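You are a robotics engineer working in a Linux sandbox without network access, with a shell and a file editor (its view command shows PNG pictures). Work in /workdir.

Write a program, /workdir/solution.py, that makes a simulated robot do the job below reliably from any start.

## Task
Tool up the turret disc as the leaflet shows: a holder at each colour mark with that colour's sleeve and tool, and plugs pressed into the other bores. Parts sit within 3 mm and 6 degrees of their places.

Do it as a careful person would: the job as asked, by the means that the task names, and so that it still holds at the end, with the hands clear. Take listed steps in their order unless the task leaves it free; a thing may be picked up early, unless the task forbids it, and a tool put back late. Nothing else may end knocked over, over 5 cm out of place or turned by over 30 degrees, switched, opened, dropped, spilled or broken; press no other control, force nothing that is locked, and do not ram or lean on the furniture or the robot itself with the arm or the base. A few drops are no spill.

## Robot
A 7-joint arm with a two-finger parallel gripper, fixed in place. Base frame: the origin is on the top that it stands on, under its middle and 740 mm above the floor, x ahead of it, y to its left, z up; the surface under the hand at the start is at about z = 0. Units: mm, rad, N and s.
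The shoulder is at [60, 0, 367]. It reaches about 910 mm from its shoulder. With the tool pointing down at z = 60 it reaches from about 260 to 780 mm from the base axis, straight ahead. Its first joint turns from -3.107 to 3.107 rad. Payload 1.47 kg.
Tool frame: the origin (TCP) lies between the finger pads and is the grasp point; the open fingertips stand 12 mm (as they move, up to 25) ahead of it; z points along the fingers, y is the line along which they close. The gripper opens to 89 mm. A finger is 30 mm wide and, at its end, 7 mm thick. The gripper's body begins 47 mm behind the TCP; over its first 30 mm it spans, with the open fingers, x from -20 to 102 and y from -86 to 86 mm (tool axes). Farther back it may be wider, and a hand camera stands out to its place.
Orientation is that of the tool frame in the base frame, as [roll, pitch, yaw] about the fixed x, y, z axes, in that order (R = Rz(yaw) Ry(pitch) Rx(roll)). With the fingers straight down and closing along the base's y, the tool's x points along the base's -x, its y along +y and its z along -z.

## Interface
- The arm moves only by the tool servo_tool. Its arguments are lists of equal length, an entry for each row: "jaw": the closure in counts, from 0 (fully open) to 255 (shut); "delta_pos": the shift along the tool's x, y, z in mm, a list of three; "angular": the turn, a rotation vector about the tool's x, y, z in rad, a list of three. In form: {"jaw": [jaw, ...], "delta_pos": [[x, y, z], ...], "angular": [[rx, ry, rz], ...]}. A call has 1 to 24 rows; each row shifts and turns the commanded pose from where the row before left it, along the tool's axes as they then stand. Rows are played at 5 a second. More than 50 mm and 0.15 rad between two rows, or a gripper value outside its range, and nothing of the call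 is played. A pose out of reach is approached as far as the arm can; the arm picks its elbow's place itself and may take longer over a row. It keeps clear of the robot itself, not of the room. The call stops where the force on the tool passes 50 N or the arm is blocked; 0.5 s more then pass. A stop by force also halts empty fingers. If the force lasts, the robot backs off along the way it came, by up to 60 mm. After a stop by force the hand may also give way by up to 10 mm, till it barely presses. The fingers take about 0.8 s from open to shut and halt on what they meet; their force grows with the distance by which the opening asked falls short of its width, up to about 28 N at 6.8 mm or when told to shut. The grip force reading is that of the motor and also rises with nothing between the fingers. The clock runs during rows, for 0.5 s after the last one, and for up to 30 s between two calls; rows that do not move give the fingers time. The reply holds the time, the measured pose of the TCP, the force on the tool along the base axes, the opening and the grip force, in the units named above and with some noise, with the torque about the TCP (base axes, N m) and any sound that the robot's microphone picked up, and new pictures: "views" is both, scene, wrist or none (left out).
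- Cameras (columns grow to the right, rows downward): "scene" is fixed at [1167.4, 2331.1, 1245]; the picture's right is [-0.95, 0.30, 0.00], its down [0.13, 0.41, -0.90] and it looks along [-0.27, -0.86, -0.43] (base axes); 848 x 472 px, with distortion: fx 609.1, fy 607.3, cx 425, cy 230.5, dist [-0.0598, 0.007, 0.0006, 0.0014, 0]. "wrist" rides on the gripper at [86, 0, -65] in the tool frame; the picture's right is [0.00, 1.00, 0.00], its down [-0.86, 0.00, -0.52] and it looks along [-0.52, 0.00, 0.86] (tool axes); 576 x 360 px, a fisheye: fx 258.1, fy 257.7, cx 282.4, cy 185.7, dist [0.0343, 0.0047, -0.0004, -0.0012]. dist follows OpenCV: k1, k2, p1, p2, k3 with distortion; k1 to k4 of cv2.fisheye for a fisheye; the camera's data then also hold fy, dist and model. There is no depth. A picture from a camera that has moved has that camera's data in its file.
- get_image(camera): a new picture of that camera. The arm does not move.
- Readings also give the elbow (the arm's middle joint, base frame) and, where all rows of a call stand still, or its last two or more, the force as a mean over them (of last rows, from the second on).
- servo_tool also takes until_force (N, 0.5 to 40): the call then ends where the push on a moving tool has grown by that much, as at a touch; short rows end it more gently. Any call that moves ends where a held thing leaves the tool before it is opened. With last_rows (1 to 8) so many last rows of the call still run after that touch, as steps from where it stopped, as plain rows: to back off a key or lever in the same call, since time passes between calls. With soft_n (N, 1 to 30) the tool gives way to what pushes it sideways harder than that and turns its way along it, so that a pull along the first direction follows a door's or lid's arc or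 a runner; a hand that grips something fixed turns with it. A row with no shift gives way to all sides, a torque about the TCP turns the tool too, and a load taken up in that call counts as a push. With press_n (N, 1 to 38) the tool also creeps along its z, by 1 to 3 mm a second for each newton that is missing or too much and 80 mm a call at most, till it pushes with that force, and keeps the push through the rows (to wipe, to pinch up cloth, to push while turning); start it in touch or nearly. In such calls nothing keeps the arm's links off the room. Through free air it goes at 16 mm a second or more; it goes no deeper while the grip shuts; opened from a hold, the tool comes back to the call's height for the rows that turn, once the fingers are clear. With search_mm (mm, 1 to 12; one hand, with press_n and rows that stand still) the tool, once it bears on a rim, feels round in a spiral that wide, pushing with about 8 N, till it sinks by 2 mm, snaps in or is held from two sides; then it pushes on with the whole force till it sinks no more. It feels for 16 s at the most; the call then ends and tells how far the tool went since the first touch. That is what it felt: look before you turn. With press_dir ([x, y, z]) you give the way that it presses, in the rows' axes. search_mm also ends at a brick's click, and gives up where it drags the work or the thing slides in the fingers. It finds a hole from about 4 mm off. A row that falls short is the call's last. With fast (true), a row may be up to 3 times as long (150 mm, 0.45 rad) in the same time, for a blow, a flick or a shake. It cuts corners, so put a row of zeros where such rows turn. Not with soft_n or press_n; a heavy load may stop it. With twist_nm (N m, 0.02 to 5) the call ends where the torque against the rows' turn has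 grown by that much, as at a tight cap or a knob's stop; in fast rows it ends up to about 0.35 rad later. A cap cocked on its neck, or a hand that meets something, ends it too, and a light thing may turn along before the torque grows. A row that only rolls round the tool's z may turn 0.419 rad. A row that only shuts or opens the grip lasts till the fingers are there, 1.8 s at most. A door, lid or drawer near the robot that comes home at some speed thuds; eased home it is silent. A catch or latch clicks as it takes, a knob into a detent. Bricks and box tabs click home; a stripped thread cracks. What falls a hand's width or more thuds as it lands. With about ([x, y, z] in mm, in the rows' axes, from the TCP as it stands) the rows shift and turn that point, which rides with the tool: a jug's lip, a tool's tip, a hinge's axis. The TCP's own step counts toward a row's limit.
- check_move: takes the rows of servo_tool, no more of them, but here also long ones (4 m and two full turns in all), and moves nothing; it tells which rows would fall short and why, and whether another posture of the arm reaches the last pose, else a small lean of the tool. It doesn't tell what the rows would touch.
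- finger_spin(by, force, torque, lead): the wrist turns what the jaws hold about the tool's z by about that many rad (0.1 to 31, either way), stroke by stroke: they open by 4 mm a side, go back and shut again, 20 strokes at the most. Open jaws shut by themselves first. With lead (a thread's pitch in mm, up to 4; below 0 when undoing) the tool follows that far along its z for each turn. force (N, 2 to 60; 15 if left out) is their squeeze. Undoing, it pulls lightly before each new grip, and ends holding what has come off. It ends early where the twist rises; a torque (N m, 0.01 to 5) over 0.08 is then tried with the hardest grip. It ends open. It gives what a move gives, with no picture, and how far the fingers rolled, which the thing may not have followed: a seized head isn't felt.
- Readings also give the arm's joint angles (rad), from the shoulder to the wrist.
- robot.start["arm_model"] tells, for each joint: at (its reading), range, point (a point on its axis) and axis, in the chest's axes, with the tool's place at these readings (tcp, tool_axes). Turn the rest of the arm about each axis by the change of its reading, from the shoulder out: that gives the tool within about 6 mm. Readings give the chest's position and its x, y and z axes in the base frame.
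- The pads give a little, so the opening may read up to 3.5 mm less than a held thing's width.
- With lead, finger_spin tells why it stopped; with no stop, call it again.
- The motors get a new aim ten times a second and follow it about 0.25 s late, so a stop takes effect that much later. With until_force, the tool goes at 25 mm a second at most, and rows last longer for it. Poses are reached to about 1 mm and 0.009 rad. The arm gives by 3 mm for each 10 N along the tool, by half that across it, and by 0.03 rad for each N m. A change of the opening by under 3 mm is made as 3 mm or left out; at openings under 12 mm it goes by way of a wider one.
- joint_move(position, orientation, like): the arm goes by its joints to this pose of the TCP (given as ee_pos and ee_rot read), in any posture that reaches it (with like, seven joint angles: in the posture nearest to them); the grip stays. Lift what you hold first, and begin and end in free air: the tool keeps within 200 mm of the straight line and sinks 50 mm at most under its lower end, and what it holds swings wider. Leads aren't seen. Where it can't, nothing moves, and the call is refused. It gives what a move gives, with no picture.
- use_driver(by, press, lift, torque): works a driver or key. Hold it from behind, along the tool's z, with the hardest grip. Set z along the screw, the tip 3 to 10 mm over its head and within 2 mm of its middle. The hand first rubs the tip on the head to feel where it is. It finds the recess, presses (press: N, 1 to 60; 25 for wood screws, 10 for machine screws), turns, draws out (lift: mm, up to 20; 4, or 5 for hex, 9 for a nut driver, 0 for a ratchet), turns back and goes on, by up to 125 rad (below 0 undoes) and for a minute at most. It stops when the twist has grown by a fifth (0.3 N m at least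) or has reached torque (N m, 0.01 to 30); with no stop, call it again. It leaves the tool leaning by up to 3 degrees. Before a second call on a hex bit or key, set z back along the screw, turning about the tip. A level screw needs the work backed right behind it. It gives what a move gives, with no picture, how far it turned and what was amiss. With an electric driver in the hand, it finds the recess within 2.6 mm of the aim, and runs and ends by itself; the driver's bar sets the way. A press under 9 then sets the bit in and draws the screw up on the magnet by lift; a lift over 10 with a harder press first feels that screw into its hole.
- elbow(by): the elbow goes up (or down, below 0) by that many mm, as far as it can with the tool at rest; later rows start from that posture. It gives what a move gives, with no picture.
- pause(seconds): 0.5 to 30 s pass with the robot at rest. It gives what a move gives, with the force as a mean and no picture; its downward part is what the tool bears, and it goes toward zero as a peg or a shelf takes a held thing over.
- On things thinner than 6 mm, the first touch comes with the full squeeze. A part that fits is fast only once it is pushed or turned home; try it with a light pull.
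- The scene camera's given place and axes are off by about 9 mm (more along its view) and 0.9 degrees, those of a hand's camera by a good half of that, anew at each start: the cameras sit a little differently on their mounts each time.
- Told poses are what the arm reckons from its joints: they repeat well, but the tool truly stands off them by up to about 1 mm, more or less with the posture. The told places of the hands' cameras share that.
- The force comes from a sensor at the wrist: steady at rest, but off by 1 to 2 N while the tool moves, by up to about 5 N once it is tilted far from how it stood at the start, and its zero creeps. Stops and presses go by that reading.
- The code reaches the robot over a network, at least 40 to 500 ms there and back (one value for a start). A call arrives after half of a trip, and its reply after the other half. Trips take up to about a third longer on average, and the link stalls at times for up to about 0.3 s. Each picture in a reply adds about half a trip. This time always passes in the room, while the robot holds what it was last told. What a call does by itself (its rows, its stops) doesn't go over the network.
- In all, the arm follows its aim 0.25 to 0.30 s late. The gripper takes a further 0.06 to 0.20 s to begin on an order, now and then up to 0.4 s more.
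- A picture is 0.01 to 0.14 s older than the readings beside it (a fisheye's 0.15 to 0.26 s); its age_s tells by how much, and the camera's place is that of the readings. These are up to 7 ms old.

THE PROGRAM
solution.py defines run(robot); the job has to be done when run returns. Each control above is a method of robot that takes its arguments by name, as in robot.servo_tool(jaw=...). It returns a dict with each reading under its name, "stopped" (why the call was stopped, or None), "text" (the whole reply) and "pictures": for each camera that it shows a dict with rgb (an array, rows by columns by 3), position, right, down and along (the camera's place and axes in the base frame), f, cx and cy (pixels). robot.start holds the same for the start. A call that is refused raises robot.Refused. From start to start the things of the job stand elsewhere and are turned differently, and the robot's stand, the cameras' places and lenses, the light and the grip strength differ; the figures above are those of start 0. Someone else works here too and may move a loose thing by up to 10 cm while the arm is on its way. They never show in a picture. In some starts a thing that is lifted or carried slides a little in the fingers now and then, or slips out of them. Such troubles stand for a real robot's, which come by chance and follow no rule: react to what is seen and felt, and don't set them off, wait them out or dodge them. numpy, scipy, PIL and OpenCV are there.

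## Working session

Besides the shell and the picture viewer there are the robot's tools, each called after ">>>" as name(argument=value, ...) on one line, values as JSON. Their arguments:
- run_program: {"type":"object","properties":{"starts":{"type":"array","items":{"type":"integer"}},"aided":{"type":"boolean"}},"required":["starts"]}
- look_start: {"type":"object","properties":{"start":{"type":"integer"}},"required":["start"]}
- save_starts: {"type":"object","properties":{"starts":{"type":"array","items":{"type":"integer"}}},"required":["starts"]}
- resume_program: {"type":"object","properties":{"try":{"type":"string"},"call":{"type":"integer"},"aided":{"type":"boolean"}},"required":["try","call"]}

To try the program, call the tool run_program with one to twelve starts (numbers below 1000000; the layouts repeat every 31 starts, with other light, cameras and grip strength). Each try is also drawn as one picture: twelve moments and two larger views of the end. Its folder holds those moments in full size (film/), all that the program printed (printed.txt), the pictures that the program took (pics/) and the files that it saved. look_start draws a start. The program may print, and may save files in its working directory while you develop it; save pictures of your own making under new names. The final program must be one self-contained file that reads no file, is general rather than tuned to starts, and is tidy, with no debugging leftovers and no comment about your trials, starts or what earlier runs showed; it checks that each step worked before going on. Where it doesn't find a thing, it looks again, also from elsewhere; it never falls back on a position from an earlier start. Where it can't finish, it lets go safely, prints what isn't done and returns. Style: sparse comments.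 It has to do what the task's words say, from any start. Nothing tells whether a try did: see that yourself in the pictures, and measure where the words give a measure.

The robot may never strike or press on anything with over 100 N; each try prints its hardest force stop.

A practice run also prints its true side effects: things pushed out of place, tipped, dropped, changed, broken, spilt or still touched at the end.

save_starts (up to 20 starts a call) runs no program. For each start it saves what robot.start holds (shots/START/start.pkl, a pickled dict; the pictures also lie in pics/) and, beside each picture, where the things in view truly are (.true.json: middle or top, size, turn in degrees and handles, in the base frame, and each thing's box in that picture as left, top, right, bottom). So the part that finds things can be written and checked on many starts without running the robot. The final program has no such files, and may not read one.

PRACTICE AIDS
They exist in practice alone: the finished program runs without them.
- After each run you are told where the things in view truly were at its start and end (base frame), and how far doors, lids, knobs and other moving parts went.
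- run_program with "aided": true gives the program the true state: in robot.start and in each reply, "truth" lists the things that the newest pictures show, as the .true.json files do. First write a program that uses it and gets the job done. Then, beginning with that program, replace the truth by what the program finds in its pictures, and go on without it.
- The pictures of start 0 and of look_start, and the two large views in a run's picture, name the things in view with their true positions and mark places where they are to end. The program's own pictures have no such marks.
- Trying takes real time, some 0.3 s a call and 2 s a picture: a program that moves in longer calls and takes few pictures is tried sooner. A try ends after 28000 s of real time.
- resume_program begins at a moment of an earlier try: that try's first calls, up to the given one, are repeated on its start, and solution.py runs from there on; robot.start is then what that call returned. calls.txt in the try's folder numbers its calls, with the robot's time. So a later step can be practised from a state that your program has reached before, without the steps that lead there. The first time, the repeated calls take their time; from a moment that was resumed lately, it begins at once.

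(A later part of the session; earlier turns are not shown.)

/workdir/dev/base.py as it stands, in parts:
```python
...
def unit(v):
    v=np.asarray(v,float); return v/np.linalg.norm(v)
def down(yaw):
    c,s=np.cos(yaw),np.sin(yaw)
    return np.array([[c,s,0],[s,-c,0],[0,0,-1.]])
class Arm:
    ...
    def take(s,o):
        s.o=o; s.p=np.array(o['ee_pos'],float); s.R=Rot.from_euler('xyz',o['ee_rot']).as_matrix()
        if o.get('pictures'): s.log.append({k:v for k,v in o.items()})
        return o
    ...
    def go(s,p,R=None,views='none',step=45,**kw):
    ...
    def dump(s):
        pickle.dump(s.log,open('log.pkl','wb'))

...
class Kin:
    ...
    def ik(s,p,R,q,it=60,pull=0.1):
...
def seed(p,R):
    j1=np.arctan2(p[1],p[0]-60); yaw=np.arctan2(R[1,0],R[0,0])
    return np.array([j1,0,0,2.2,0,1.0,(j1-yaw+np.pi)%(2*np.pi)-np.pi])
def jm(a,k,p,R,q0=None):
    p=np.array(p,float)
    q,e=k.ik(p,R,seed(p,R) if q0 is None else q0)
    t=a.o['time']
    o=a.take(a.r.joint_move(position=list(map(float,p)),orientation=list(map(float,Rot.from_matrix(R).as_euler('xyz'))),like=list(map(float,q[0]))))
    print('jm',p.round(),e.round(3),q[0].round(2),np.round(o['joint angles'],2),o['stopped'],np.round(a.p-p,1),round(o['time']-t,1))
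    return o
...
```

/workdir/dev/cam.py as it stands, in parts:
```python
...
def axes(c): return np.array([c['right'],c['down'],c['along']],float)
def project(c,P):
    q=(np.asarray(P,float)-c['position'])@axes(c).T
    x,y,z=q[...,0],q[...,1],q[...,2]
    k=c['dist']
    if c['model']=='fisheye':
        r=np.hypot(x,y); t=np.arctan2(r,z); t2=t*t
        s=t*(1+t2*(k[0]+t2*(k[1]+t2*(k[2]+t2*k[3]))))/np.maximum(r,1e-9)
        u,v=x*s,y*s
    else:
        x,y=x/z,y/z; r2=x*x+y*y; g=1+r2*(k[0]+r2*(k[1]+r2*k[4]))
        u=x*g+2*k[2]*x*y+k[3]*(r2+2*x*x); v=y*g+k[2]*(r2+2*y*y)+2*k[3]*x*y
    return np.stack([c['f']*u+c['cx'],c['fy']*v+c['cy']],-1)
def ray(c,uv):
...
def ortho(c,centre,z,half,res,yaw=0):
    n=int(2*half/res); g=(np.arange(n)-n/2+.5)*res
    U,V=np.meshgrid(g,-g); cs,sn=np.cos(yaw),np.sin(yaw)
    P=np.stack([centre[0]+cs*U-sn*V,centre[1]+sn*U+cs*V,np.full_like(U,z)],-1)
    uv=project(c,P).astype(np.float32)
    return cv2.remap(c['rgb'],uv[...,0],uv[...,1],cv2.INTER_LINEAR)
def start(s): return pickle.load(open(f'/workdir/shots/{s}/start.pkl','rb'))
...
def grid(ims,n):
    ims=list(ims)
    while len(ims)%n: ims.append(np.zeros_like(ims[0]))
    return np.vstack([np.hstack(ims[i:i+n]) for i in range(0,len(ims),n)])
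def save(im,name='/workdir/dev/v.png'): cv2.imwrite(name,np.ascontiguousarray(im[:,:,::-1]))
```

View /workdir/dev/v.png

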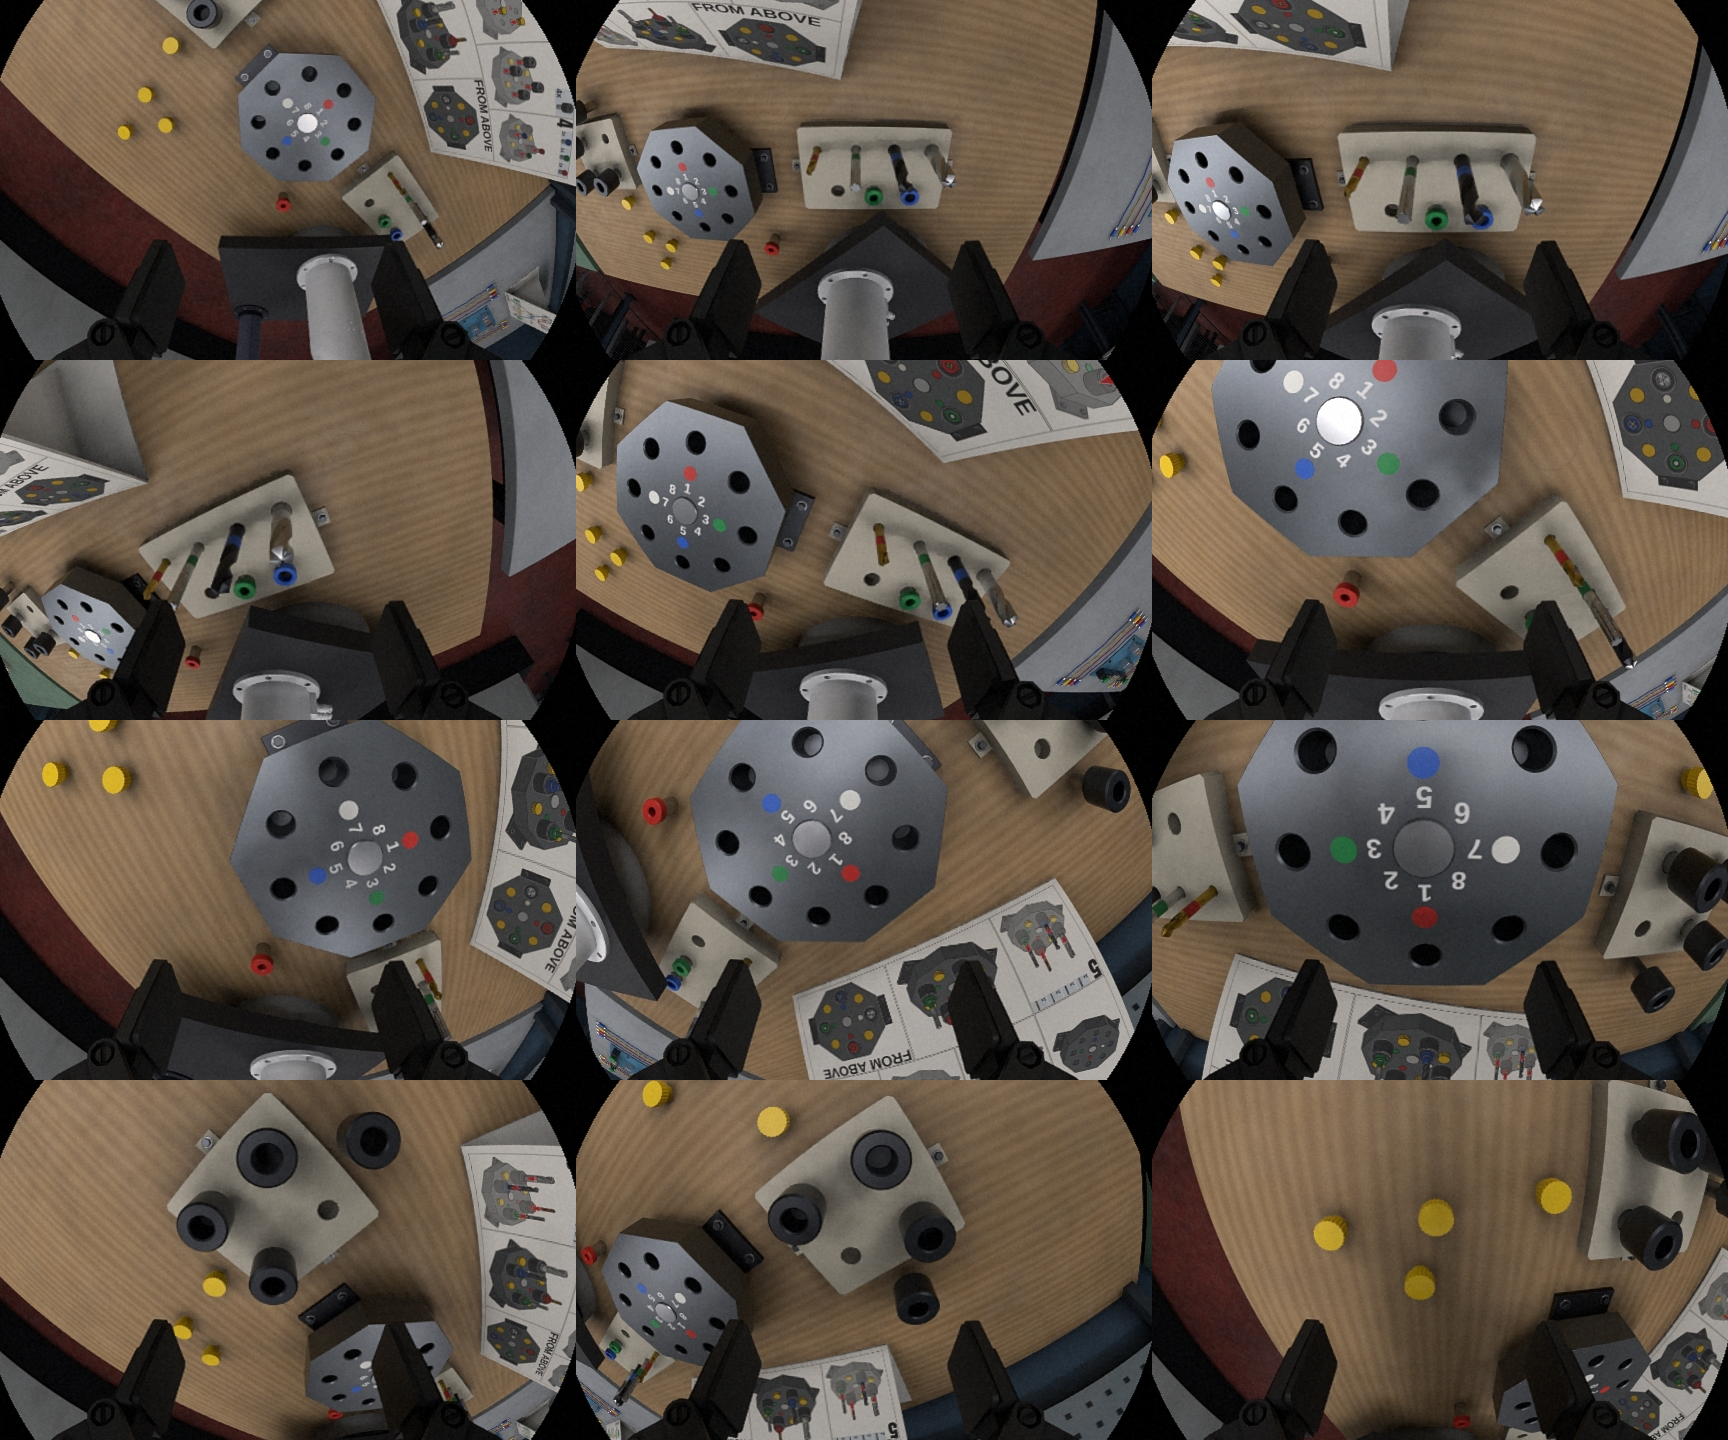

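```bash
cd /workdir; cat > dev/fit0.py <<'E'
import sys; sys.path.insert(0,'/workdir/dev')
from cam import *
from scipy.spatial.transform import Rotation as Rot
from scipy.optimize import least_squares
from scipy.ndimage import map_coordinates, gaussian_filter
def corr(c,x):
    A=axes(c); c=dict(c); c['position']=c['position']+x[:3]@A
    B=Rot.from_rotvec(x[3:6]).as_matrix().T@A
    c['right'],c['down'],c['along']=B
    return c
def circle(cen,r,n=32):
    t=np.arange(n)*2*np.pi/n
    return np.asarray(cen)+r*np.stack([np.cos(t),np.sin(t),0*t],-1)
def edges(im,uv,nrm,w):
    s=np.arange(-w,w+.01,.25)
    P=uv[:,None]+s[None,:,None]*nrm[:,None]
    v=np.stack([map_coordinates(im[...,k],[P[...,1],P[...,0]],order=1) for k in range(3)],-1)
    g=np.linalg.norm(v[:,4:]-v[:,:-4],axis=-1); s=s[2:-2]
    g=gaussian_filter(g,(0,1.5))
    i=np.clip(g.argmax(1),1,len(s)-2); r=np.arange(len(g))
    a,b,c=g[r,i-1],g[r,i],g[r,i+1]
    return s[i]+.25*np.clip(.5*(a-c)/np.minimum(a-2*b+c,-1e-6),-1,1),b
def model(y):
    cx,cy,z,th,Rb,rb,Rm,rm=y
    out=[]
    for k in range(8): out.append(((cx+Rb*np.cos(th-k*np.pi/4),cy+Rb*np.sin(th-k*np.pi/4),z),rb))
    for k in range(4): out.append(((cx+Rm*np.cos(th-k*np.pi/2),cy+Rm*np.sin(th-k*np.pi/2),z),rm))
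    return out
if __name__=='__main__':
    L=pickle.load(open('/workdir/runs/006_start25/log.pkl','rb'))[1:]
    C=[o['pictures']['wrist'] for o in L]
    def tri(obs):
        A=np.zeros((3,3));b=np.zeros(3)
        for i,uv in obs:
            d=ray(C[i],np.array(uv,float)); M=np.eye(3)-np.outer(d,d); A+=M; b+=M@C[i]['position']
        return np.linalg.solve(A,b)
    red=tri([(0,(328,104)),(6,(232,9)),(7,(410,120)),(8,(274,153)),(12,(273,197))]); blue=tri([(0,(287,141)),(6,(152,109)),(7,(317,156)),(8,(195,83)),(12,(271,42))])
    print(red,blue); cen=(red+blue)/2
    p=np.r_[np.zeros(6),cen,np.arctan2(*(red-blue)[1::-1]),80,10,np.linalg.norm(red-blue)/2,8]
    use=[0,5,6,7,8,9,10,11,12]
    for w in [7,6,4,3,2.5,2.5]:
        obs=[]
        for i in use:
            c=corr(C[i],p); im=gaussian_filter(c['rgb'].astype(float),(.6,.6,0))
            for k,(ce,r) in enumerate(model(p[6:])):
                uv=project(c,circle(ce,r)); t=np.roll(uv,-1,0)-np.roll(uv,1,0); n=np.stack([t[:,1],-t[:,0]],-1); n/=np.linalg.norm(n,axis=1)[:,None]
                if uv.min()<8 or uv[:,0].max()>568 or uv[:,1].max()>240: continue
                d,g=edges(im,uv,n,w); obs.append((i,k,uv+d[:,None]*n,n,g))
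        def res(p):
            m=model(p[6:]); cs={i:corr(C[i],p) for i in use}
            return np.concatenate([((project(cs[i],circle(*m[k]))-uv)*n).sum(1)*(g>6) for i,k,uv,n,g in obs])
        r=least_squares(res,p,loss='soft_l1',f_scale=.4,x_scale=[1,1,1,.005,.005,.005,1,1,1,.01,1,1,1,1]); p=r.x
        print(p.round(4),np.median(abs(r.fun)))
    pickle.dump(p,open('/workdir/dev/p25.pkl','wb'))
    ims=[]
    for i in [7,12,8]:
        ims.append(ortho(corr(C[i],p),p[6:8],p[8],150,.5,p[9]-np.pi/2))
    for im in ims:
        for x in range(0,600,40): cv2.line(im,(x+20,0),(x+20,600),(0,150,0),1); cv2.line(im,(0,x+20),(600,x+20),(0,150,0),1)
    save(grid(ims,3))
E
python3 dev/fit0.py
```

```text
[396.99312728  29.49902199  67.29424122] [336.53119758  90.46459312  67.28725065]
[ 7.953000e-01 -1.492850e+01  2.433340e+01 -9.600000e-03  8.400000e-03
 -3.600000e-03  3.668506e+02  5.840660e+01  3.955400e+01 -7.866000e-01
  7.446570e+01  1.009500e+01  4.265320e+01  7.237900e+00] 0.750179434491486
[ 1.088300e+00 -1.392100e+01  2.321380e+01 -9.000000e-03  8.400000e-03
 -3.600000e-03  3.669283e+02  5.815700e+01  4.144560e+01 -7.844000e-01
  7.395540e+01  1.111750e+01  4.262090e+01  7.550000e+00] 0.335913465676001
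[ 1.136500e+00 -1.456470e+01  2.430800e+01 -9.000000e-03  8.200000e-03
 -3.700000e-03  3.669296e+02  5.815440e+01  4.019180e+01 -7.845000e-01
  7.394150e+01  1.110350e+01  4.265100e+01  7.539700e+00] 0.3212597556733774
[ 1.146500e+00 -1.504390e+01  2.509810e+01 -9.000000e-03  8.100000e-03
 -3.700000e-03  3.669287e+02  5.815390e+01  3.927170e+01 -7.845000e-01
  7.393910e+01  1.110160e+01  4.266650e+01  7.532000e+00] 0.31825237295649994
[ 1.15320e+00 -1.38352e+01  2.31138e+01 -9.00000e-03  8.10000e-03
 -3.70000e-03  3.66932e+02  5.81519e+01  4.16105e+01 -7.84500e-01
  7.39400e+01  1.11065e+01  4.26669e+01  7.52920e+00] 0.3165478100902259
[ 1.15380e+00 -1.40871e+01  2.35310e+01 -9.00000e-03  8.10000e-03
 -3.70000e-03  3.66931e+02  5.81518e+01  4.11305e+01 -7.84600e-01
  7.39434e+01  1.11103e+01  4.26663e+01  7.52860e+00] 0.3156476879932191
```

View /workdir/dev/v.png

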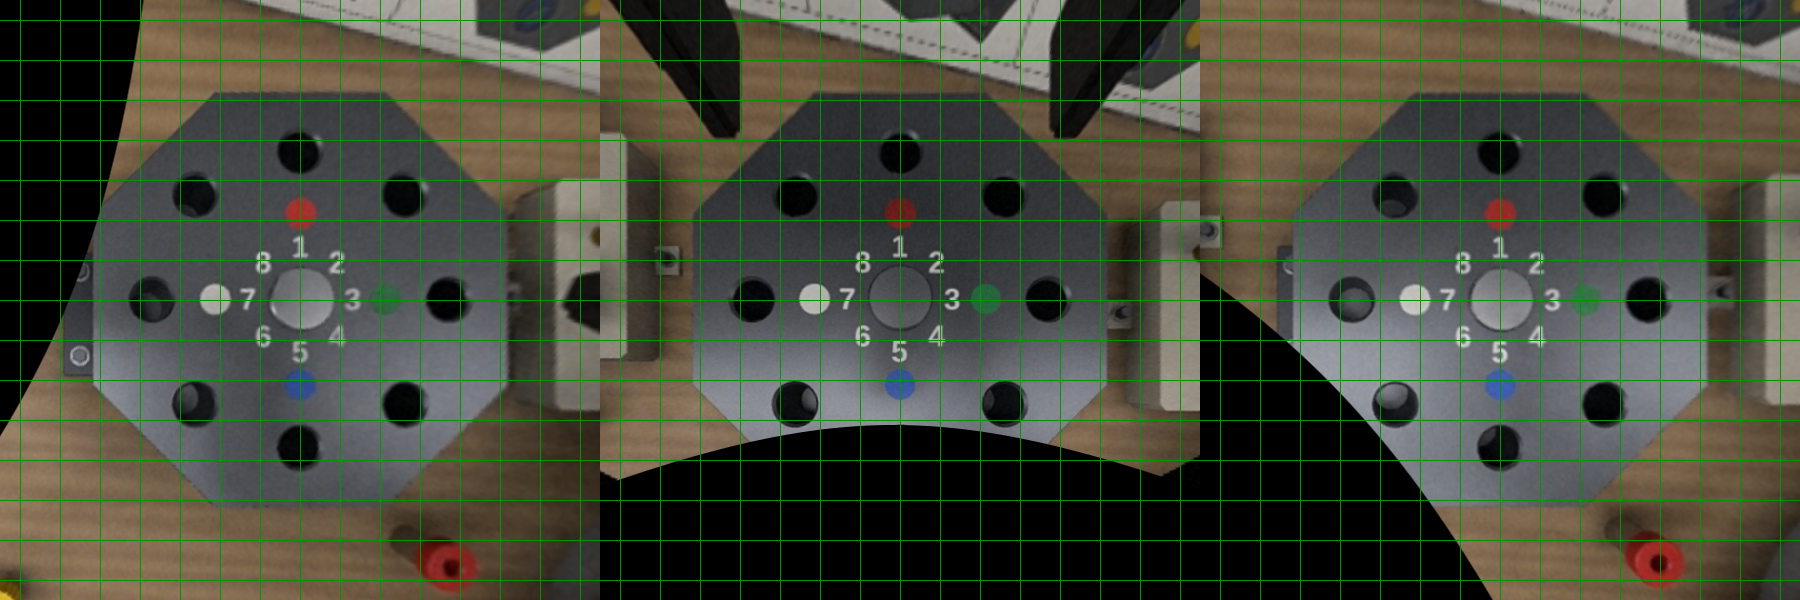

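```bash
cd /workdir; cat > dev/m1.py <<'E'
from fit0 import *
L=pickle.load(open('/workdir/runs/006_start25/log.pkl','rb'))[1:]
p=pickle.load(open('/workdir/dev/p25.pkl','rb'))
C=[corr(o['pictures']['wrist'],p) for o in L]
for c in C: c['position']=c['position']+[0,0,66-p[8]]
def tri(obs):
    A=np.zeros((3,3));b=np.zeros(3)
    for i,uv in obs:
        d=ray(C[i],np.array(uv,float)); M=np.eye(3)-np.outer(d,d); A+=M; b+=M@C[i]['position']
    P=np.linalg.solve(A,b)
    return P.round(1),[np.linalg.norm(project(C[i],P)-uv).round(1) for i,uv in obs]
def lines(im,step=40):
    n=len(im)
    for x in range(n//2%step,n,step): cv2.line(im,(x,0),(x,n),(0,150,0) if x!=n//2 else (255,0,0),1); cv2.line(im,(0,x),(n,x),(0,150,0) if x!=n//2 else (255,0,0),1)
    return im
def gam(im): return (255*(im/255)**.6).astype(np.uint8)
if __name__=='__main__':
    print('plug top',tri([(15,(178,154)),(0,(124,133))]), tri([(15,(402,115)),(13,(215,207)),(14,(197,41))]))
    print('green',tri([(2,(297,198)),(3,(284,219)),(4,(245,231)),(5,(333,241))]))
    print('corner',tri([(2,(307,222)),(3,(294,252)),(4,(250,263)),(0,(388,246))]))
    print('corner bottom',tri([(2,(307,208)),(3,(294,238)),(4,(250,245)),(5,(344,263))]))
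    print('rack hole',tri([(2,(261,191)),(3,(240,212)),(5,(295,219)),(6,(356,233)),(8,(122,221))]))
    print('hrack hole',tri([(13,(328,130)),(14,(274,176)),(8,(466,28))]))
    u=np.array([1,1])/2**.5; v=np.array([1,-1])/2**.5
    ims=[lines(gam(ortho(C[3],p[6:8]-285*u,26,150,.5,p[9]-np.pi/2))),lines(gam(ortho(C[13],p[6:8]+260*u+50*v,26,150,.5,p[9]-np.pi/2))),
      lines(gam(ortho(C[0],(100,0),100,300,1,0))),lines(gam(ortho(C[5],p[6:8]-130*u,8,150,.5,p[9]-np.pi/2))),lines(gam(ortho(C[14],p[6:8]+130*u,8,150,.5,p[9]-np.pi/2))),lines(gam(ortho(C[2],(140,-120),100,150,.5,0)))]
    save(grid(ims,3))
E
cd dev; python3 m1.py
```

```text
plug top (array([343.5, 396.2,  20.7]), [np.float64(2.0), np.float64(0.9)]) (array([490.8, 275.9,  21.8]), [np.float64(2.0), np.float64(1.6), np.float64(0.6)])
green (array([ 146.7, -124.8,   41. ]), [np.float64(0.5), np.float64(1.3), np.float64(1.0), np.float64(0.4)])
corner (array([ 131.7, -124.4,   89.2]), [np.float64(1.8), np.float64(3.9), np.float64(3.0), np.float64(3.3)])
corner bottom (array([ 139.4, -133.7,   73.2]), [np.float64(1.9), np.float64(0.6), np.float64(0.2), np.float64(1.9)])
rack hole (array([186.5, -86.1,  24.6]), [np.float64(0.0), np.float64(0.9), np.float64(0.5), np.float64(0.3), np.float64(0.7)])
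hrack hole (array([583.8, 152.1,  24.2]), [np.float64(0.6), np.float64(0.6), np.float64(0.5)])
```

View /workdir/dev/v.png

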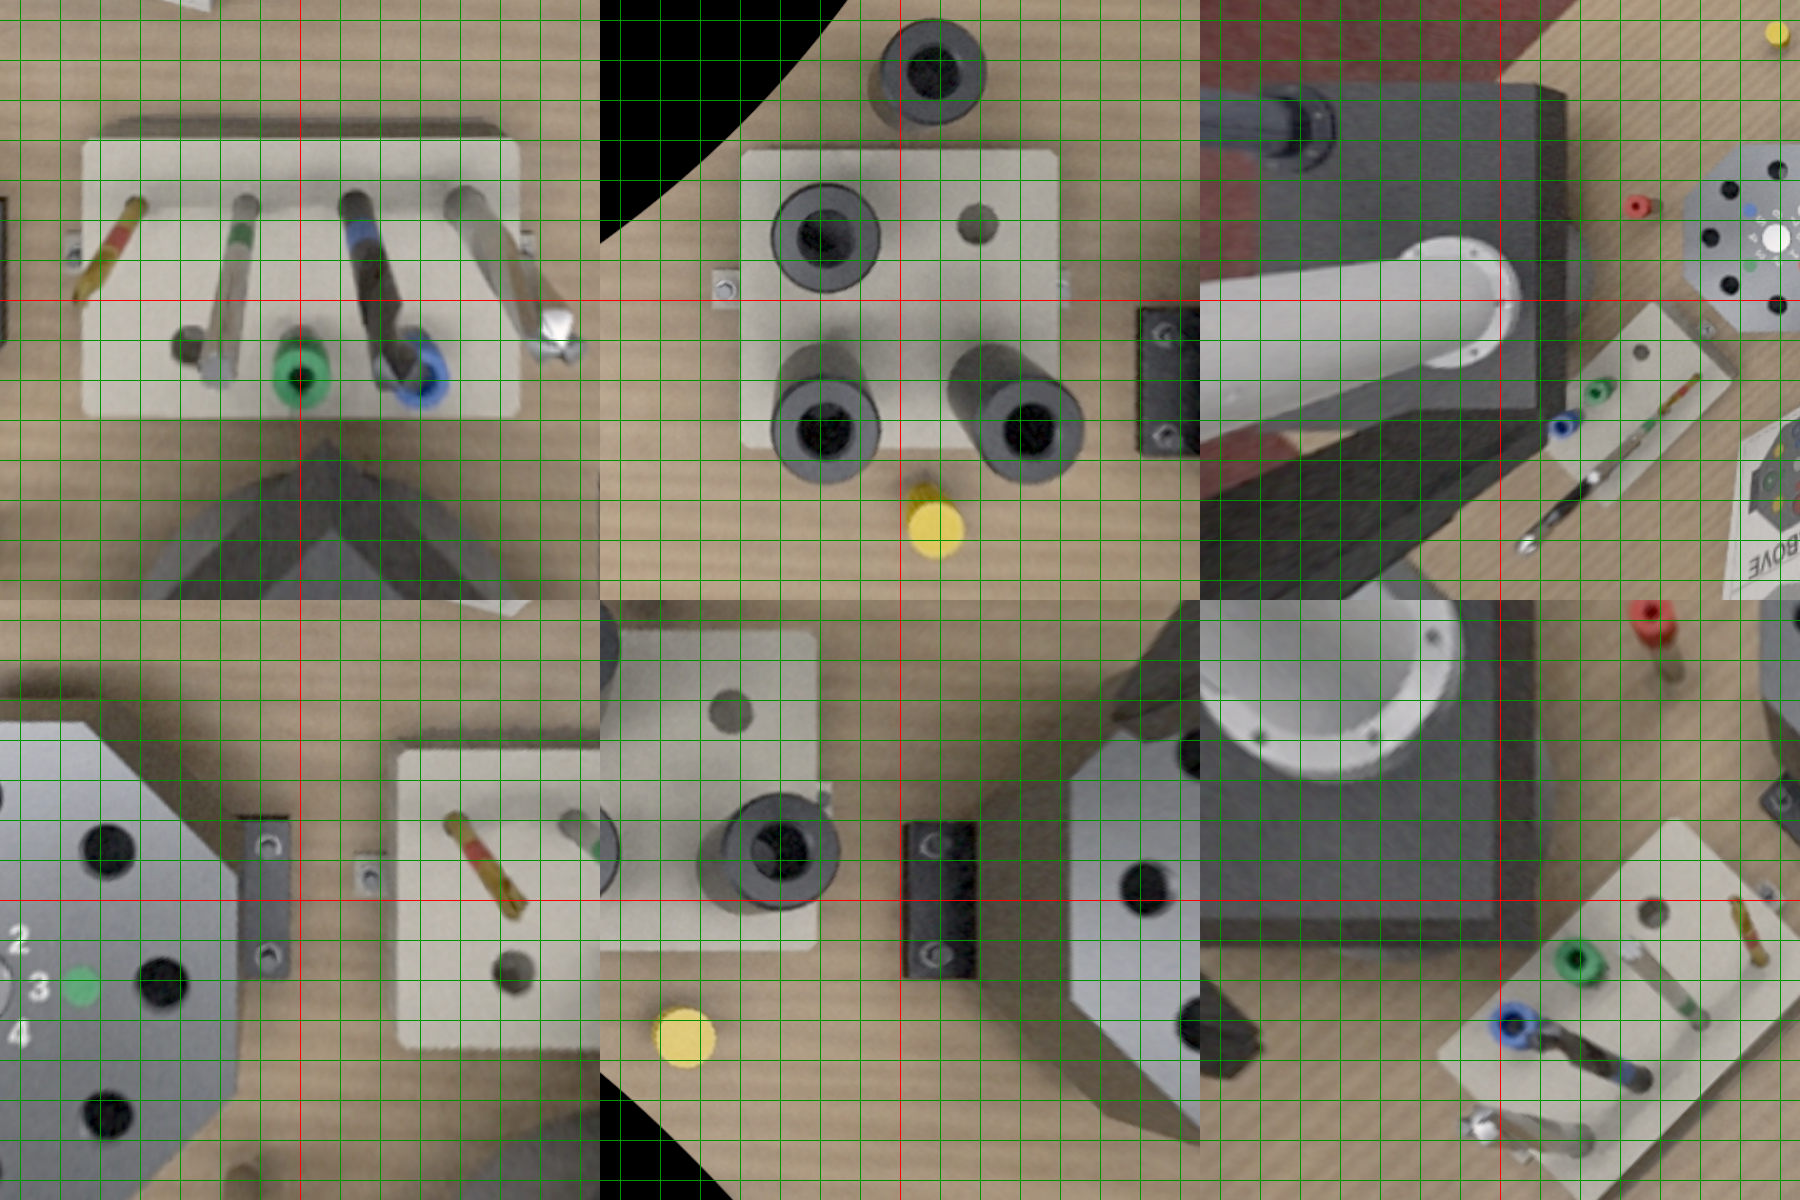

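```bash
cd /workdir
cat dev/base.py > solution.py; cat >> solution.py <<'E'

def run(robot):
    a=Arm(robot); k=Kin(robot.start)
    c=robot.start['pictures']['scene']; al=np.array(c['along']); dn=np.array(c['down']); rt=np.array(c['right'])
    print(c['position'],al,dn)
    rng=np.random.default_rng(0)
    view=unit(al-0.15*dn); d2=unit(dn-view*(dn@view)); r2=np.cross(d2,view)
    mid=c['position']+view*400
    for name,x,z,jaw in [('+x',-view,d2,0),('+x',-view,d2,160),('-x',view,d2,160),('y',r2,d2,160),('y',-r2,d2,160),('d',unit(r2+view),d2,160),('d',unit(r2-view),d2,160)]:
        R=np.column_stack([x,np.cross(z,x),z]); p=mid+z*70
        q0=np.vstack([seed(p,R),rng.uniform(k.lo,k.hi,(60,7))*[.3,.3,.3,1,.7,.7,1]])
        q,e=k.ik(p,R,q0); sc=e*1000+np.abs(q[:,[2,4]]).sum(1)+np.abs(q[:,0])
        a.jaw=jaw
        try: jm(a,k,p,R,q[sc.argmin()])
        except robot.Refused as e: print('refused',p,e); continue
        o=a.take(robot.servo_tool(jaw=[jaw]*5,delta_pos=[[0,0,0]]*5,angular=[[0,0,0]]*5,views='scene'))
    a.dump()
E
```

```text
(no output)
```

>>> run_program(starts=[11], aided=true)

```text
start 11: the program ran to its end; ended at 40 s after 14 calls; force stops 0; side effects: none; picture: runs/007_start11/film.png
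truly, at the start (base frame, mm): tool holder middle [728.0, 348.0, 36.0], turned -131.0 degrees; red sleeve middle [289.0, -24.0, 19.0], turned 75.0 degrees; spot drill middle [326.0, -117.0, 51.0], turned -135.0 degrees; tool holder middle [534.0, 220.0, 36.0], turned 73.0 degrees; green sleeve middle [218.0, -126.0, 25.0], turned -135.0 degrees; reamer middle [287.0, -156.0, 66.0], turned -135.0 degrees; tool holder middle [711.0, 209.0, 42.0], turned -135.0 degrees; blue sleeve middle [179.0, -165.0, 25.0], turned -135.0 degrees; twist drill middle [248.0, -195.0, 69.0], turned -135.0 degrees; tool holder middle [654.0, 152.0, 42.0], turned -135.0 degrees; core drill middle [209.0, -234.0, 61.0], turned -135.0 degrees; blanking plug middle [506.0, 447.0, 12.0], turned -169.0 degrees; blanking plug middle [605.0, 336.0, 12.0], turned -94.0 degrees; blanking plug middle [398.0, 371.0, 12.0], turned 122.0 degrees; blanking plug middle [430.0, 257.0, 12.0], turned 14.0 degrees; leaflet middle [523.0, -174.0, 133.0], turned -133.0 degrees
truly, at the end (base frame, mm): tool holder middle [728.0, 348.0, 36.0], turned -131.0 degrees; red sleeve middle [289.0, -24.0, 19.0], turned 75.0 degrees; spot drill middle [326.0, -117.0, 51.0], turned -135.0 degrees; tool holder middle [534.0, 220.0, 36.0], turned 73.0 degrees; green sleeve middle [218.0, -126.0, 25.0], turned -135.0 degrees; reamer middle [287.0, -156.0, 66.0], turned -135.0 degrees; tool holder middle [711.0, 209.0, 42.0], turned -135.0 degrees; blue sleeve middle [179.0, -165.0, 25.0], turned -135.0 degrees; twist drill middle [248.0, -195.0, 69.0], turned -135.0 degrees; tool holder middle [654.0, 152.0, 42.0], turned -135.0 degrees; core drill middle [209.0, -234.0, 61.0], turned -135.0 degrees; blanking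 plug middle [506.0, 447.0, 12.0], turned -169.0 degrees; blanking plug middle [605.0, 336.0, 12.0], turned -94.0 degrees; blanking plug middle [398.0, 371.0, 12.0], turned 122.0 degrees; blanking plug middle [430.0, 257.0, 12.0], turned 14.0 degrees
[226.7 493.4 573.7] [ 0.5218 -0.5205 -0.6759] [-0.4785  0.4773 -0.737 ]
jm [434. 287. 292.] [0.] [ 0.4   0.19  0.01  1.96  0.57  1.29 -2.2 ] [ 0.39  0.2   0.02  1.95  0.56  1.29 -2.19] None [-0.1  0.7 -0.6] 2.3
jm [434. 287. 292.] [0.] [ 0.4   0.19  0.    1.96  0.57  1.29 -2.2 ] [ 0.39  0.2   0.02  1.96  0.56  1.28 -2.19] None [-0.3  0.2 -0.4] 1.1
jm [434. 287. 292.] [0.] [0.4  0.19 0.01 1.96 0.57 1.29 0.94] [ 0.46  0.19 -0.06  1.96  0.58  1.29  0.93] None [-0.2 -0.3 -0.3] 4.7
jm [434. 287. 292.] [0.] [0.4  0.19 0.01 1.96 0.57 1.29 2.51] [ 0.47  0.2  -0.07  1.95  0.58  1.3   2.51] None [0.2 0.4 0.3] 3.0
jm [434. 287. 292.] [0.] [ 0.39  0.19  0.02  1.96  0.57  1.29 -0.63] [ 0.35  0.19  0.06  1.96  0.56  1.28 -0.62] None [ 0.2 -0.   0.1] 4.7
jm [434. 287. 292.] [0.] [0.4  0.19 0.01 1.96 0.57 1.29 1.73] [0.4  0.2  0.01 1.95 0.57 1.29 1.73] None [0.2 0.1 0.2] 3.9
jm [434. 287. 292.] [0.] [ 0.39  0.19  0.02  1.96  0.57  1.29 -2.98] [ 0.32  0.2   0.09  1.96  0.56  1.28 -2.98] None [ 0.2  0.3 -0. ] 6.6
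```

```bash
cd /workdir; cat > dev/m2.py <<'E'
from fit0 import *
L=pickle.load(open('/workdir/runs/007_start11/log.pkl','rb'))[1:]
ims=[]
for i,o in enumerate(L[:6]):
    c=o['pictures']['scene']; R=Rot.from_euler('xyz',o['ee_rot']).as_matrix(); p=np.array(o['ee_pos'])
    print(i,(R.T@(c['position']-p)).round(),o['width'])
    ax=R[:,1] if i<3 else R[:,0]
    U,V=np.meshgrid(np.arange(-120,120,.4),np.arange(-200,40,.4))
    P=p+U[...,None]*ax+V[...,None]*R[:,2]
    uv=project(c,P).astype(np.float32)
    im=cv2.remap(c['rgb'],uv[...,0],uv[...,1],cv2.INTER_CUBIC)
    im=(255*(im/255)**0.55).astype(np.uint8)
    for x in range(-120,121,20): cv2.line(im,(int(300+2.5*x),0),(int(300+2.5*x),600),(255,0,0) if x==0 else (0,150,0),1)
    for x in range(-200,51,20): cv2.line(im,(0,int(500+2.5*x)),(600,int(500+2.5*x)),(255,0,0) if x==0 else (0,150,0),1)
    ims.append(im)
save(grid(ims,3))
E
cd dev; python3 m2.py
```

```text
0 [400.  -1. -72.] 88.8
1 [400.  -1. -72.] 33.2
2 [-400.   -1.  -70.] 33.2
3 [  0. 400. -70.] 33.2
4 [  -0. -400.  -71.] 33.2
5 [-282.  283.  -70.] 33.2
```

View /workdir/dev/v.png

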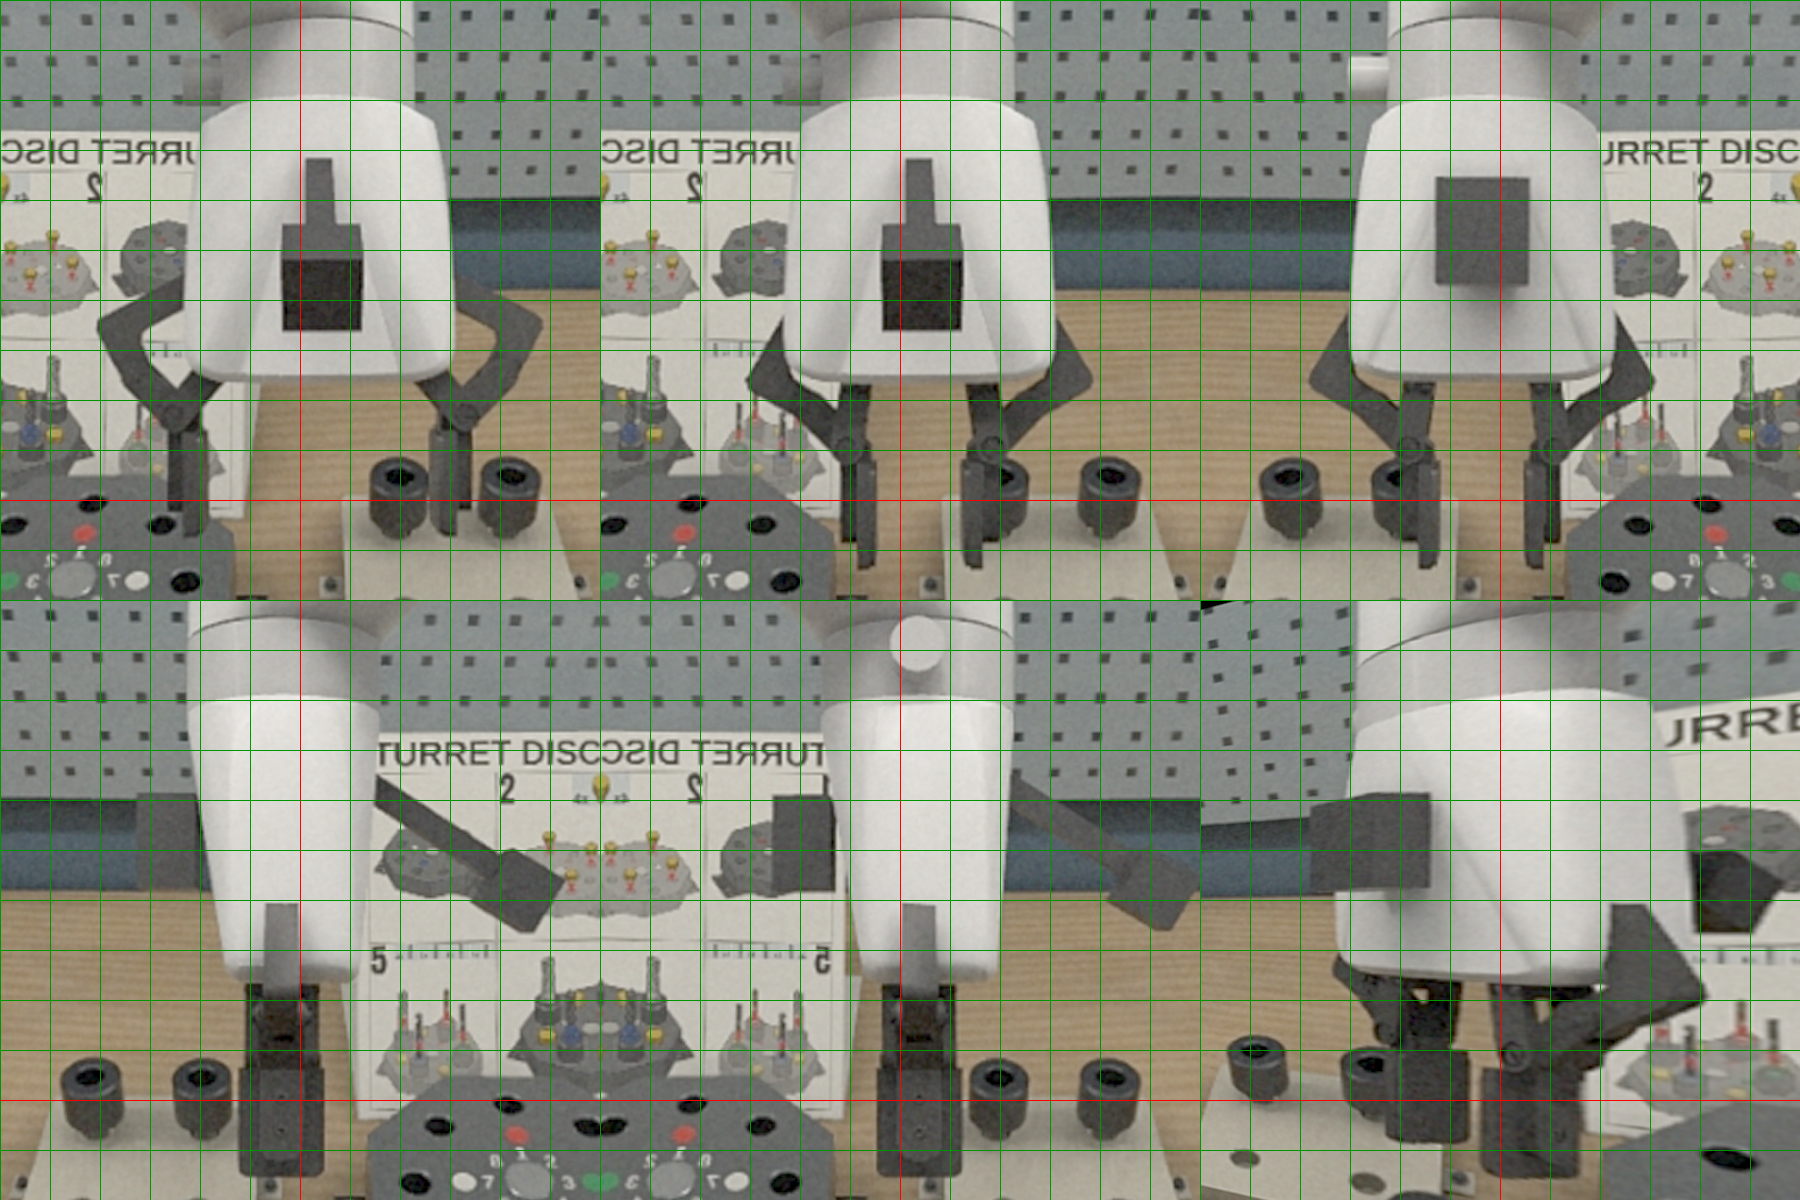

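```bash
cd /workdir
cat dev/base.py > solution.py; cat >> solution.py <<'E'
def tip(w): return -29.9+np.sqrt(3025-(w/2-9)**2)
def counts(w): return int(np.clip(round((88.8-w)/0.348),0,255))
def rep(a,tag):
    o=a.o; print(tag,'p',a.p.round(1),'F',o['contact_force'],o.get('mean force'),'M',o['moment'],'w',o['width'],o['grasp_force'],o['stopped'],'t',o['time'],[k for k in o if k not in KEYS],[o[k] for k in o if k not in KEYS and k!='truth'])
KEYS=['stopped','text','time','ee_pos','ee_rot','contact_force','mean force','moment','width','grasp_force','joint angles','elbow',"joints allow a turn about the tool's z of",'chest position','chest axes','pictures']
def still(a,n=2,views='none',**kw):
    return a.take(a.r.servo_tool(jaw=[a.jaw]*n,delta_pos=[[0,0,0]]*n,angular=[[0,0,0]]*n,views=views,**kw))
def run(robot):
    a=Arm(robot); k=Kin(robot.start)
    D=np.array([437.7,58.3,0]); u=unit([1,1,0]); v=unit([1,-1,0]); Z=np.array([0,0,1.])
    bore=lambda n: D+74*(np.cos((n-1)*np.pi/4)*v-np.sin((n-1)*np.pi/4)*u)
    R=down(np.radians(20))
    jm(a,k,(400,200,300),R); a.jaw=counts(28)
    a.go((330,220,45)); a.go((330,220,15),until_force=3,step=2); rep(a,'table'); still(a,3); rep(a,'table')
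    a.go((330,220,130)); q=D-90*v-0*u
    a.go(q+Z*130); a.go(q+Z*105); a.go(q+Z*80,until_force=3,step=2); rep(a,'disc'); still(a,3); rep(a,'disc'); a.go(q+Z*150)
    c=robot.start['pictures']['scene']
    def show():
        keep=a.p.copy(); a.go(keep*[1,1,0]+Z*300)
        view=unit(np.array(c['along'])-0.15*np.array(c['down'])); d2=unit(np.array(c['down'])-view*(np.array(c['down'])@view)); x=-view
        Rs=np.column_stack([x,np.cross(d2,x),d2]); jm(a,k,c['position']+view*300,Rs,[0.4,0.19,0.01,1.96,0.57,1.29,-2.2]); still(a,2,'both'); jm(a,k,(400,200,300),R)
    def pick(xy,z,w,Rp):
        a.jaw=counts(w+16); jm(a,k,(xy[0],xy[1],260),Rp); a.go((xy[0],xy[1],z+50)); still(a,2,'wrist'); a.go((xy[0],xy[1],z),step=20); still(a,2,'wrist'); rep(a,'at')
        a.jaw=255; still(a,4,'wrist'); rep(a,'shut'); a.go(a.p+Z*30,step=10); rep(a,'lift'); a.go(a.p*[1,1,0]+Z*260); still(a,2,'wrist'); rep(a,'up')
    def insert(q,z0,z1,w,off,Rp=R):
        jm(a,k,q*[1,1,0]+Z*260,Rp); a.go(q+off+Z*(z0+15)); still(a,2,'wrist')
        a.go(q+off+Z*(z0+3)); z=z0+3
        while z>z1:
            z-=1.5; o=a.go(a.p-Z*1.5); rep(a,' step')
            if abs(o['contact_force'][2])>8: break
        o=still(a,2,press_n=25,search_mm=4); rep(a,'search'); print(o['text'][:600]); still(a,2,'wrist'); rep(a,'rest')
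        a.jaw=counts(w+14); still(a,4); rep(a,'open'); a.go(a.p+Z*50); o=still(a,2,'both'); a.go(a.p*[1,1,0]+Z*260)
        print([t for t in o['truth'] if np.hypot(*(np.array(t['centre'][:2])-q[:2]))<20])
    pick((430,257),14+tip(28),28,R); show(); insert(bore(6),68.5+14+tip(28),68.5+tip(28),28,np.zeros(3))
    pick((398,371),14+tip(28),28,R); insert(bore(4),68.5+14+tip(28),68.5+tip(28),28,np.array([2.,0,0]))
    pick((534,220),48+tip(44),44,R); show(); insert(bore(1),68.5+48+tip(44),68.5+10+tip(44),44,np.zeros(3))
    a.dump()
    pick((289,-24),28+tip(28),28,down(np.radians(45))); show(); insert(bore(1),104.5+28+tip(28),104.5+tip(28),28,np.zeros(3))
    pick((326,-117),70+tip(10),10,down(np.radians(45))); show(); insert(bore(1),116.5+64+tip(10),116.5+10+tip(10),10,np.zeros(3))
    a.dump()
E
```

```text
(no output)
```

>>> run_program(starts=[11], aided=true)

```text
start 11: the program ran to its end; ended at 378 s after 221 calls; force stops 0; side effects: none; picture: runs/008_start11/film.png
truly, at the start (base frame, mm): tool holder middle [728.0, 348.0, 36.0], turned -131.0 degrees; red sleeve middle [289.0, -24.0, 19.0], turned 75.0 degrees; spot drill middle [326.0, -117.0, 51.0], turned -135.0 degrees; tool holder middle [534.0, 220.0, 36.0], turned 73.0 degrees; green sleeve middle [218.0, -126.0, 25.0], turned -135.0 degrees; reamer middle [287.0, -156.0, 66.0], turned -135.0 degrees; tool holder middle [711.0, 209.0, 42.0], turned -135.0 degrees; blue sleeve middle [179.0, -165.0, 25.0], turned -135.0 degrees; twist drill middle [248.0, -195.0, 69.0], turned -135.0 degrees; tool holder middle [654.0, 152.0, 42.0], turned -135.0 degrees; core drill middle [209.0, -234.0, 61.0], turned -135.0 degrees; blanking plug middle [506.0, 447.0, 12.0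], turned -169.0 degrees; blanking plug middle [605.0, 336.0, 12.0], turned -94.0 degrees; blanking plug middle [398.0, 371.0, 12.0], turned 122.0 degrees; blanking plug middle [430.0, 257.0, 12.0], turned 14.0 degrees; leaflet middle [523.0, -174.0, 133.0], turned -133.0 degrees
truly, at the end (base frame, mm): tool holder middle [728.0, 348.0, 36.0], turned -131.0 degrees; red sleeve middle [489.0, 6.0, 93.0], turned 50.0 degrees; spot drill middle [489.0, 6.0, 117.0], turned -141.0 degrees; tool holder middle [489.0, 6.0, 66.0], turned 80.0 degrees; green sleeve middle [218.0, -126.0, 25.0], turned -135.0 degrees; reamer middle [287.0, -156.0, 66.0], turned -135.0 degrees; tool holder middle [711.0, 209.0, 42.0], turned -135.0 degrees; blue sleeve middle [179.0, -165.0, 25.0], turned -135.0 degrees; twist drill middle [248.0, -195.0, 69.0], turned -135.0 degrees; tool holder middle [654.0, 152.0, 42.0], turned -135.0 degrees; core drill middle [209.0, -234.0, 61.0], turned -135.0 degrees; blanking plug middle [506.0, 447.0, 12.0], turned -169.0 degrees; blanking plug middle [605.0, 336.0, 12.0], turned -94.0 degrees; blanking plug middle [363.0, 58.0, 66.0], turned 121.0 degrees; blanking plug middle [438.0, 132.0, 70.0], turned 12.0 degrees; leaflet middle [523.0, -174.0, 133.0], turned -133.0 degrees
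 0.0] w 10.0 26.1 None t 342.3 ['truth'] []
 step p [490.1   5.8 169.7] F [0.3, -0.1, -0.8] None M [0.02, 0.05, 0.0] w 10.0 26.2 None t 343.3 ['truth'] []
 step p [490.3   5.9 168.3] F [0.0, -0.1, -0.6] None M [0.03, 0.02, 0.01] w 10.0 26.1 None t 344.4 ['truth'] []
 step p [490.1   5.8 166.3] F [0.2, 0.2, -0.6] None M [-0.02, 0.04, 0.0] w 10.0 25.9 None t 345.4 ['truth'] []
 step p [490.4   5.9 165.3] F [0.4, 0.0, -0.7] None M [0.0, 0.07, 0.01] w 10.0 25.9 None t 346.5 ['truth'] []
 step p [490.2   5.9 163.9] F [0.5, 0.1, -0.6] None M [-0.01, 0.09, 0.0] w 10.0 25.9 None t 347.6 ['truth'] []
 step p [490.2   5.9 161.8] F [0.1, 0.2, -0.3] None M [-0.01, 0.02, 0.01] w 10.0 25.5 None t 348.6 ['truth'] []
 step p [490.2   6.  160.7] F [0.3, 0.0, -0.4] None M [0.01, 0.06, 0.0] w 10.0 26.1 None t 349.7 ['truth'] []
 step p [490.3   6.  160.6] F [-0.5, -0.1, 2.2] None M [0.02, 0.09, 0.01] w 10.0 26.0 None t 350.7 ['truth'] []
 step p [490.4   6.  160.6] F [-2.3, 0.0, 7.1] None M [-0.01, 0.18, 0.0] w 10.0 26.0 None t 351.8 ['truth'] []
 step p [490.6   6.  160.5] F [-3.7, 0.0, 9.9] None M [-0.02, 0.17, 0.0] w 10.0 25.9 None t 352.8 ['truth'] []
search p [490.7   6.1 158.8] F [-0.5, 0.2, 5.4] [-1.18, 0.44, 7.21] M [-0.04, 0.03, 0.0] w 9.6 26.2 None t 369.8 ['the tool went since the first touch', 'truth'] [[-0.2, 0.1, -1.7]]
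time: 369.8
ee_pos: [490.7, 6.1, 158.8]
ee_rot: [3.141, -0.002, 0.363]
contact_force: [-0.5, 0.2, 5.4]
mean force: [-1.18, 0.44, 7.21]
moment: [-0.04, 0.03, 0.0]
width: 9.6
grasp_force: 26.2
joint angles: [0.068, 0.164, -0.054, 2.389, 0.017, 0.586, -0.361]
elbow: [159.9, 4.0, 646.7]
joints allow a turn about the tool's z of: [3.491, -2.793]
the tool went since the first touch: [-0.2, 0.1, -1.7]
chest position: [-0.1, 0.0, 367.1]
chest axes: [[1.0, 0.0, 0.0001], [0.0, 1.0, 0.0], [-0.0001, 0.0, 1.0]]
rest p [490.7   6.1 158.8] F [-0.4, -0.2, 5.7] [-0.29, -0.08, 5.51] M [0.01, 0.04, 0.0] w 9.6 25.9 None t 371.0 ['truth'] []
open p [490.5   6.1 158.9] F [0.2, -0.1, -0.7] [0.23, 0.08, -0.39] M [0.02, 0.04, 0.0] w 23.6 0.0 None t 373.6 ['truth'] []
[{'name': 'red sleeve', 'centre': [489.0, 6.0, 93.0], 'size': [28.0, 28.0, 38.0], 'yaw': 50.0, 'tilt': 0, 'foot_top_z': [74.0, 112.0]}, {'name': 'spot drill', 'centre': [489.0, 6.0, 117.0], 'size': [10.0, 10.0, 89.0], 'yaw': -141.0, 'tilt': 0, 'foot_top_z': [72.0, 161.0]}, {'name': 'tool holder', 'centre': [489.0, 6.0, 66.0], 'size': [44.0, 44.0, 72.0], 'yaw': 80.0, 'tilt': 0, 'foot_top_z': [30.0, 102.0]}]
```

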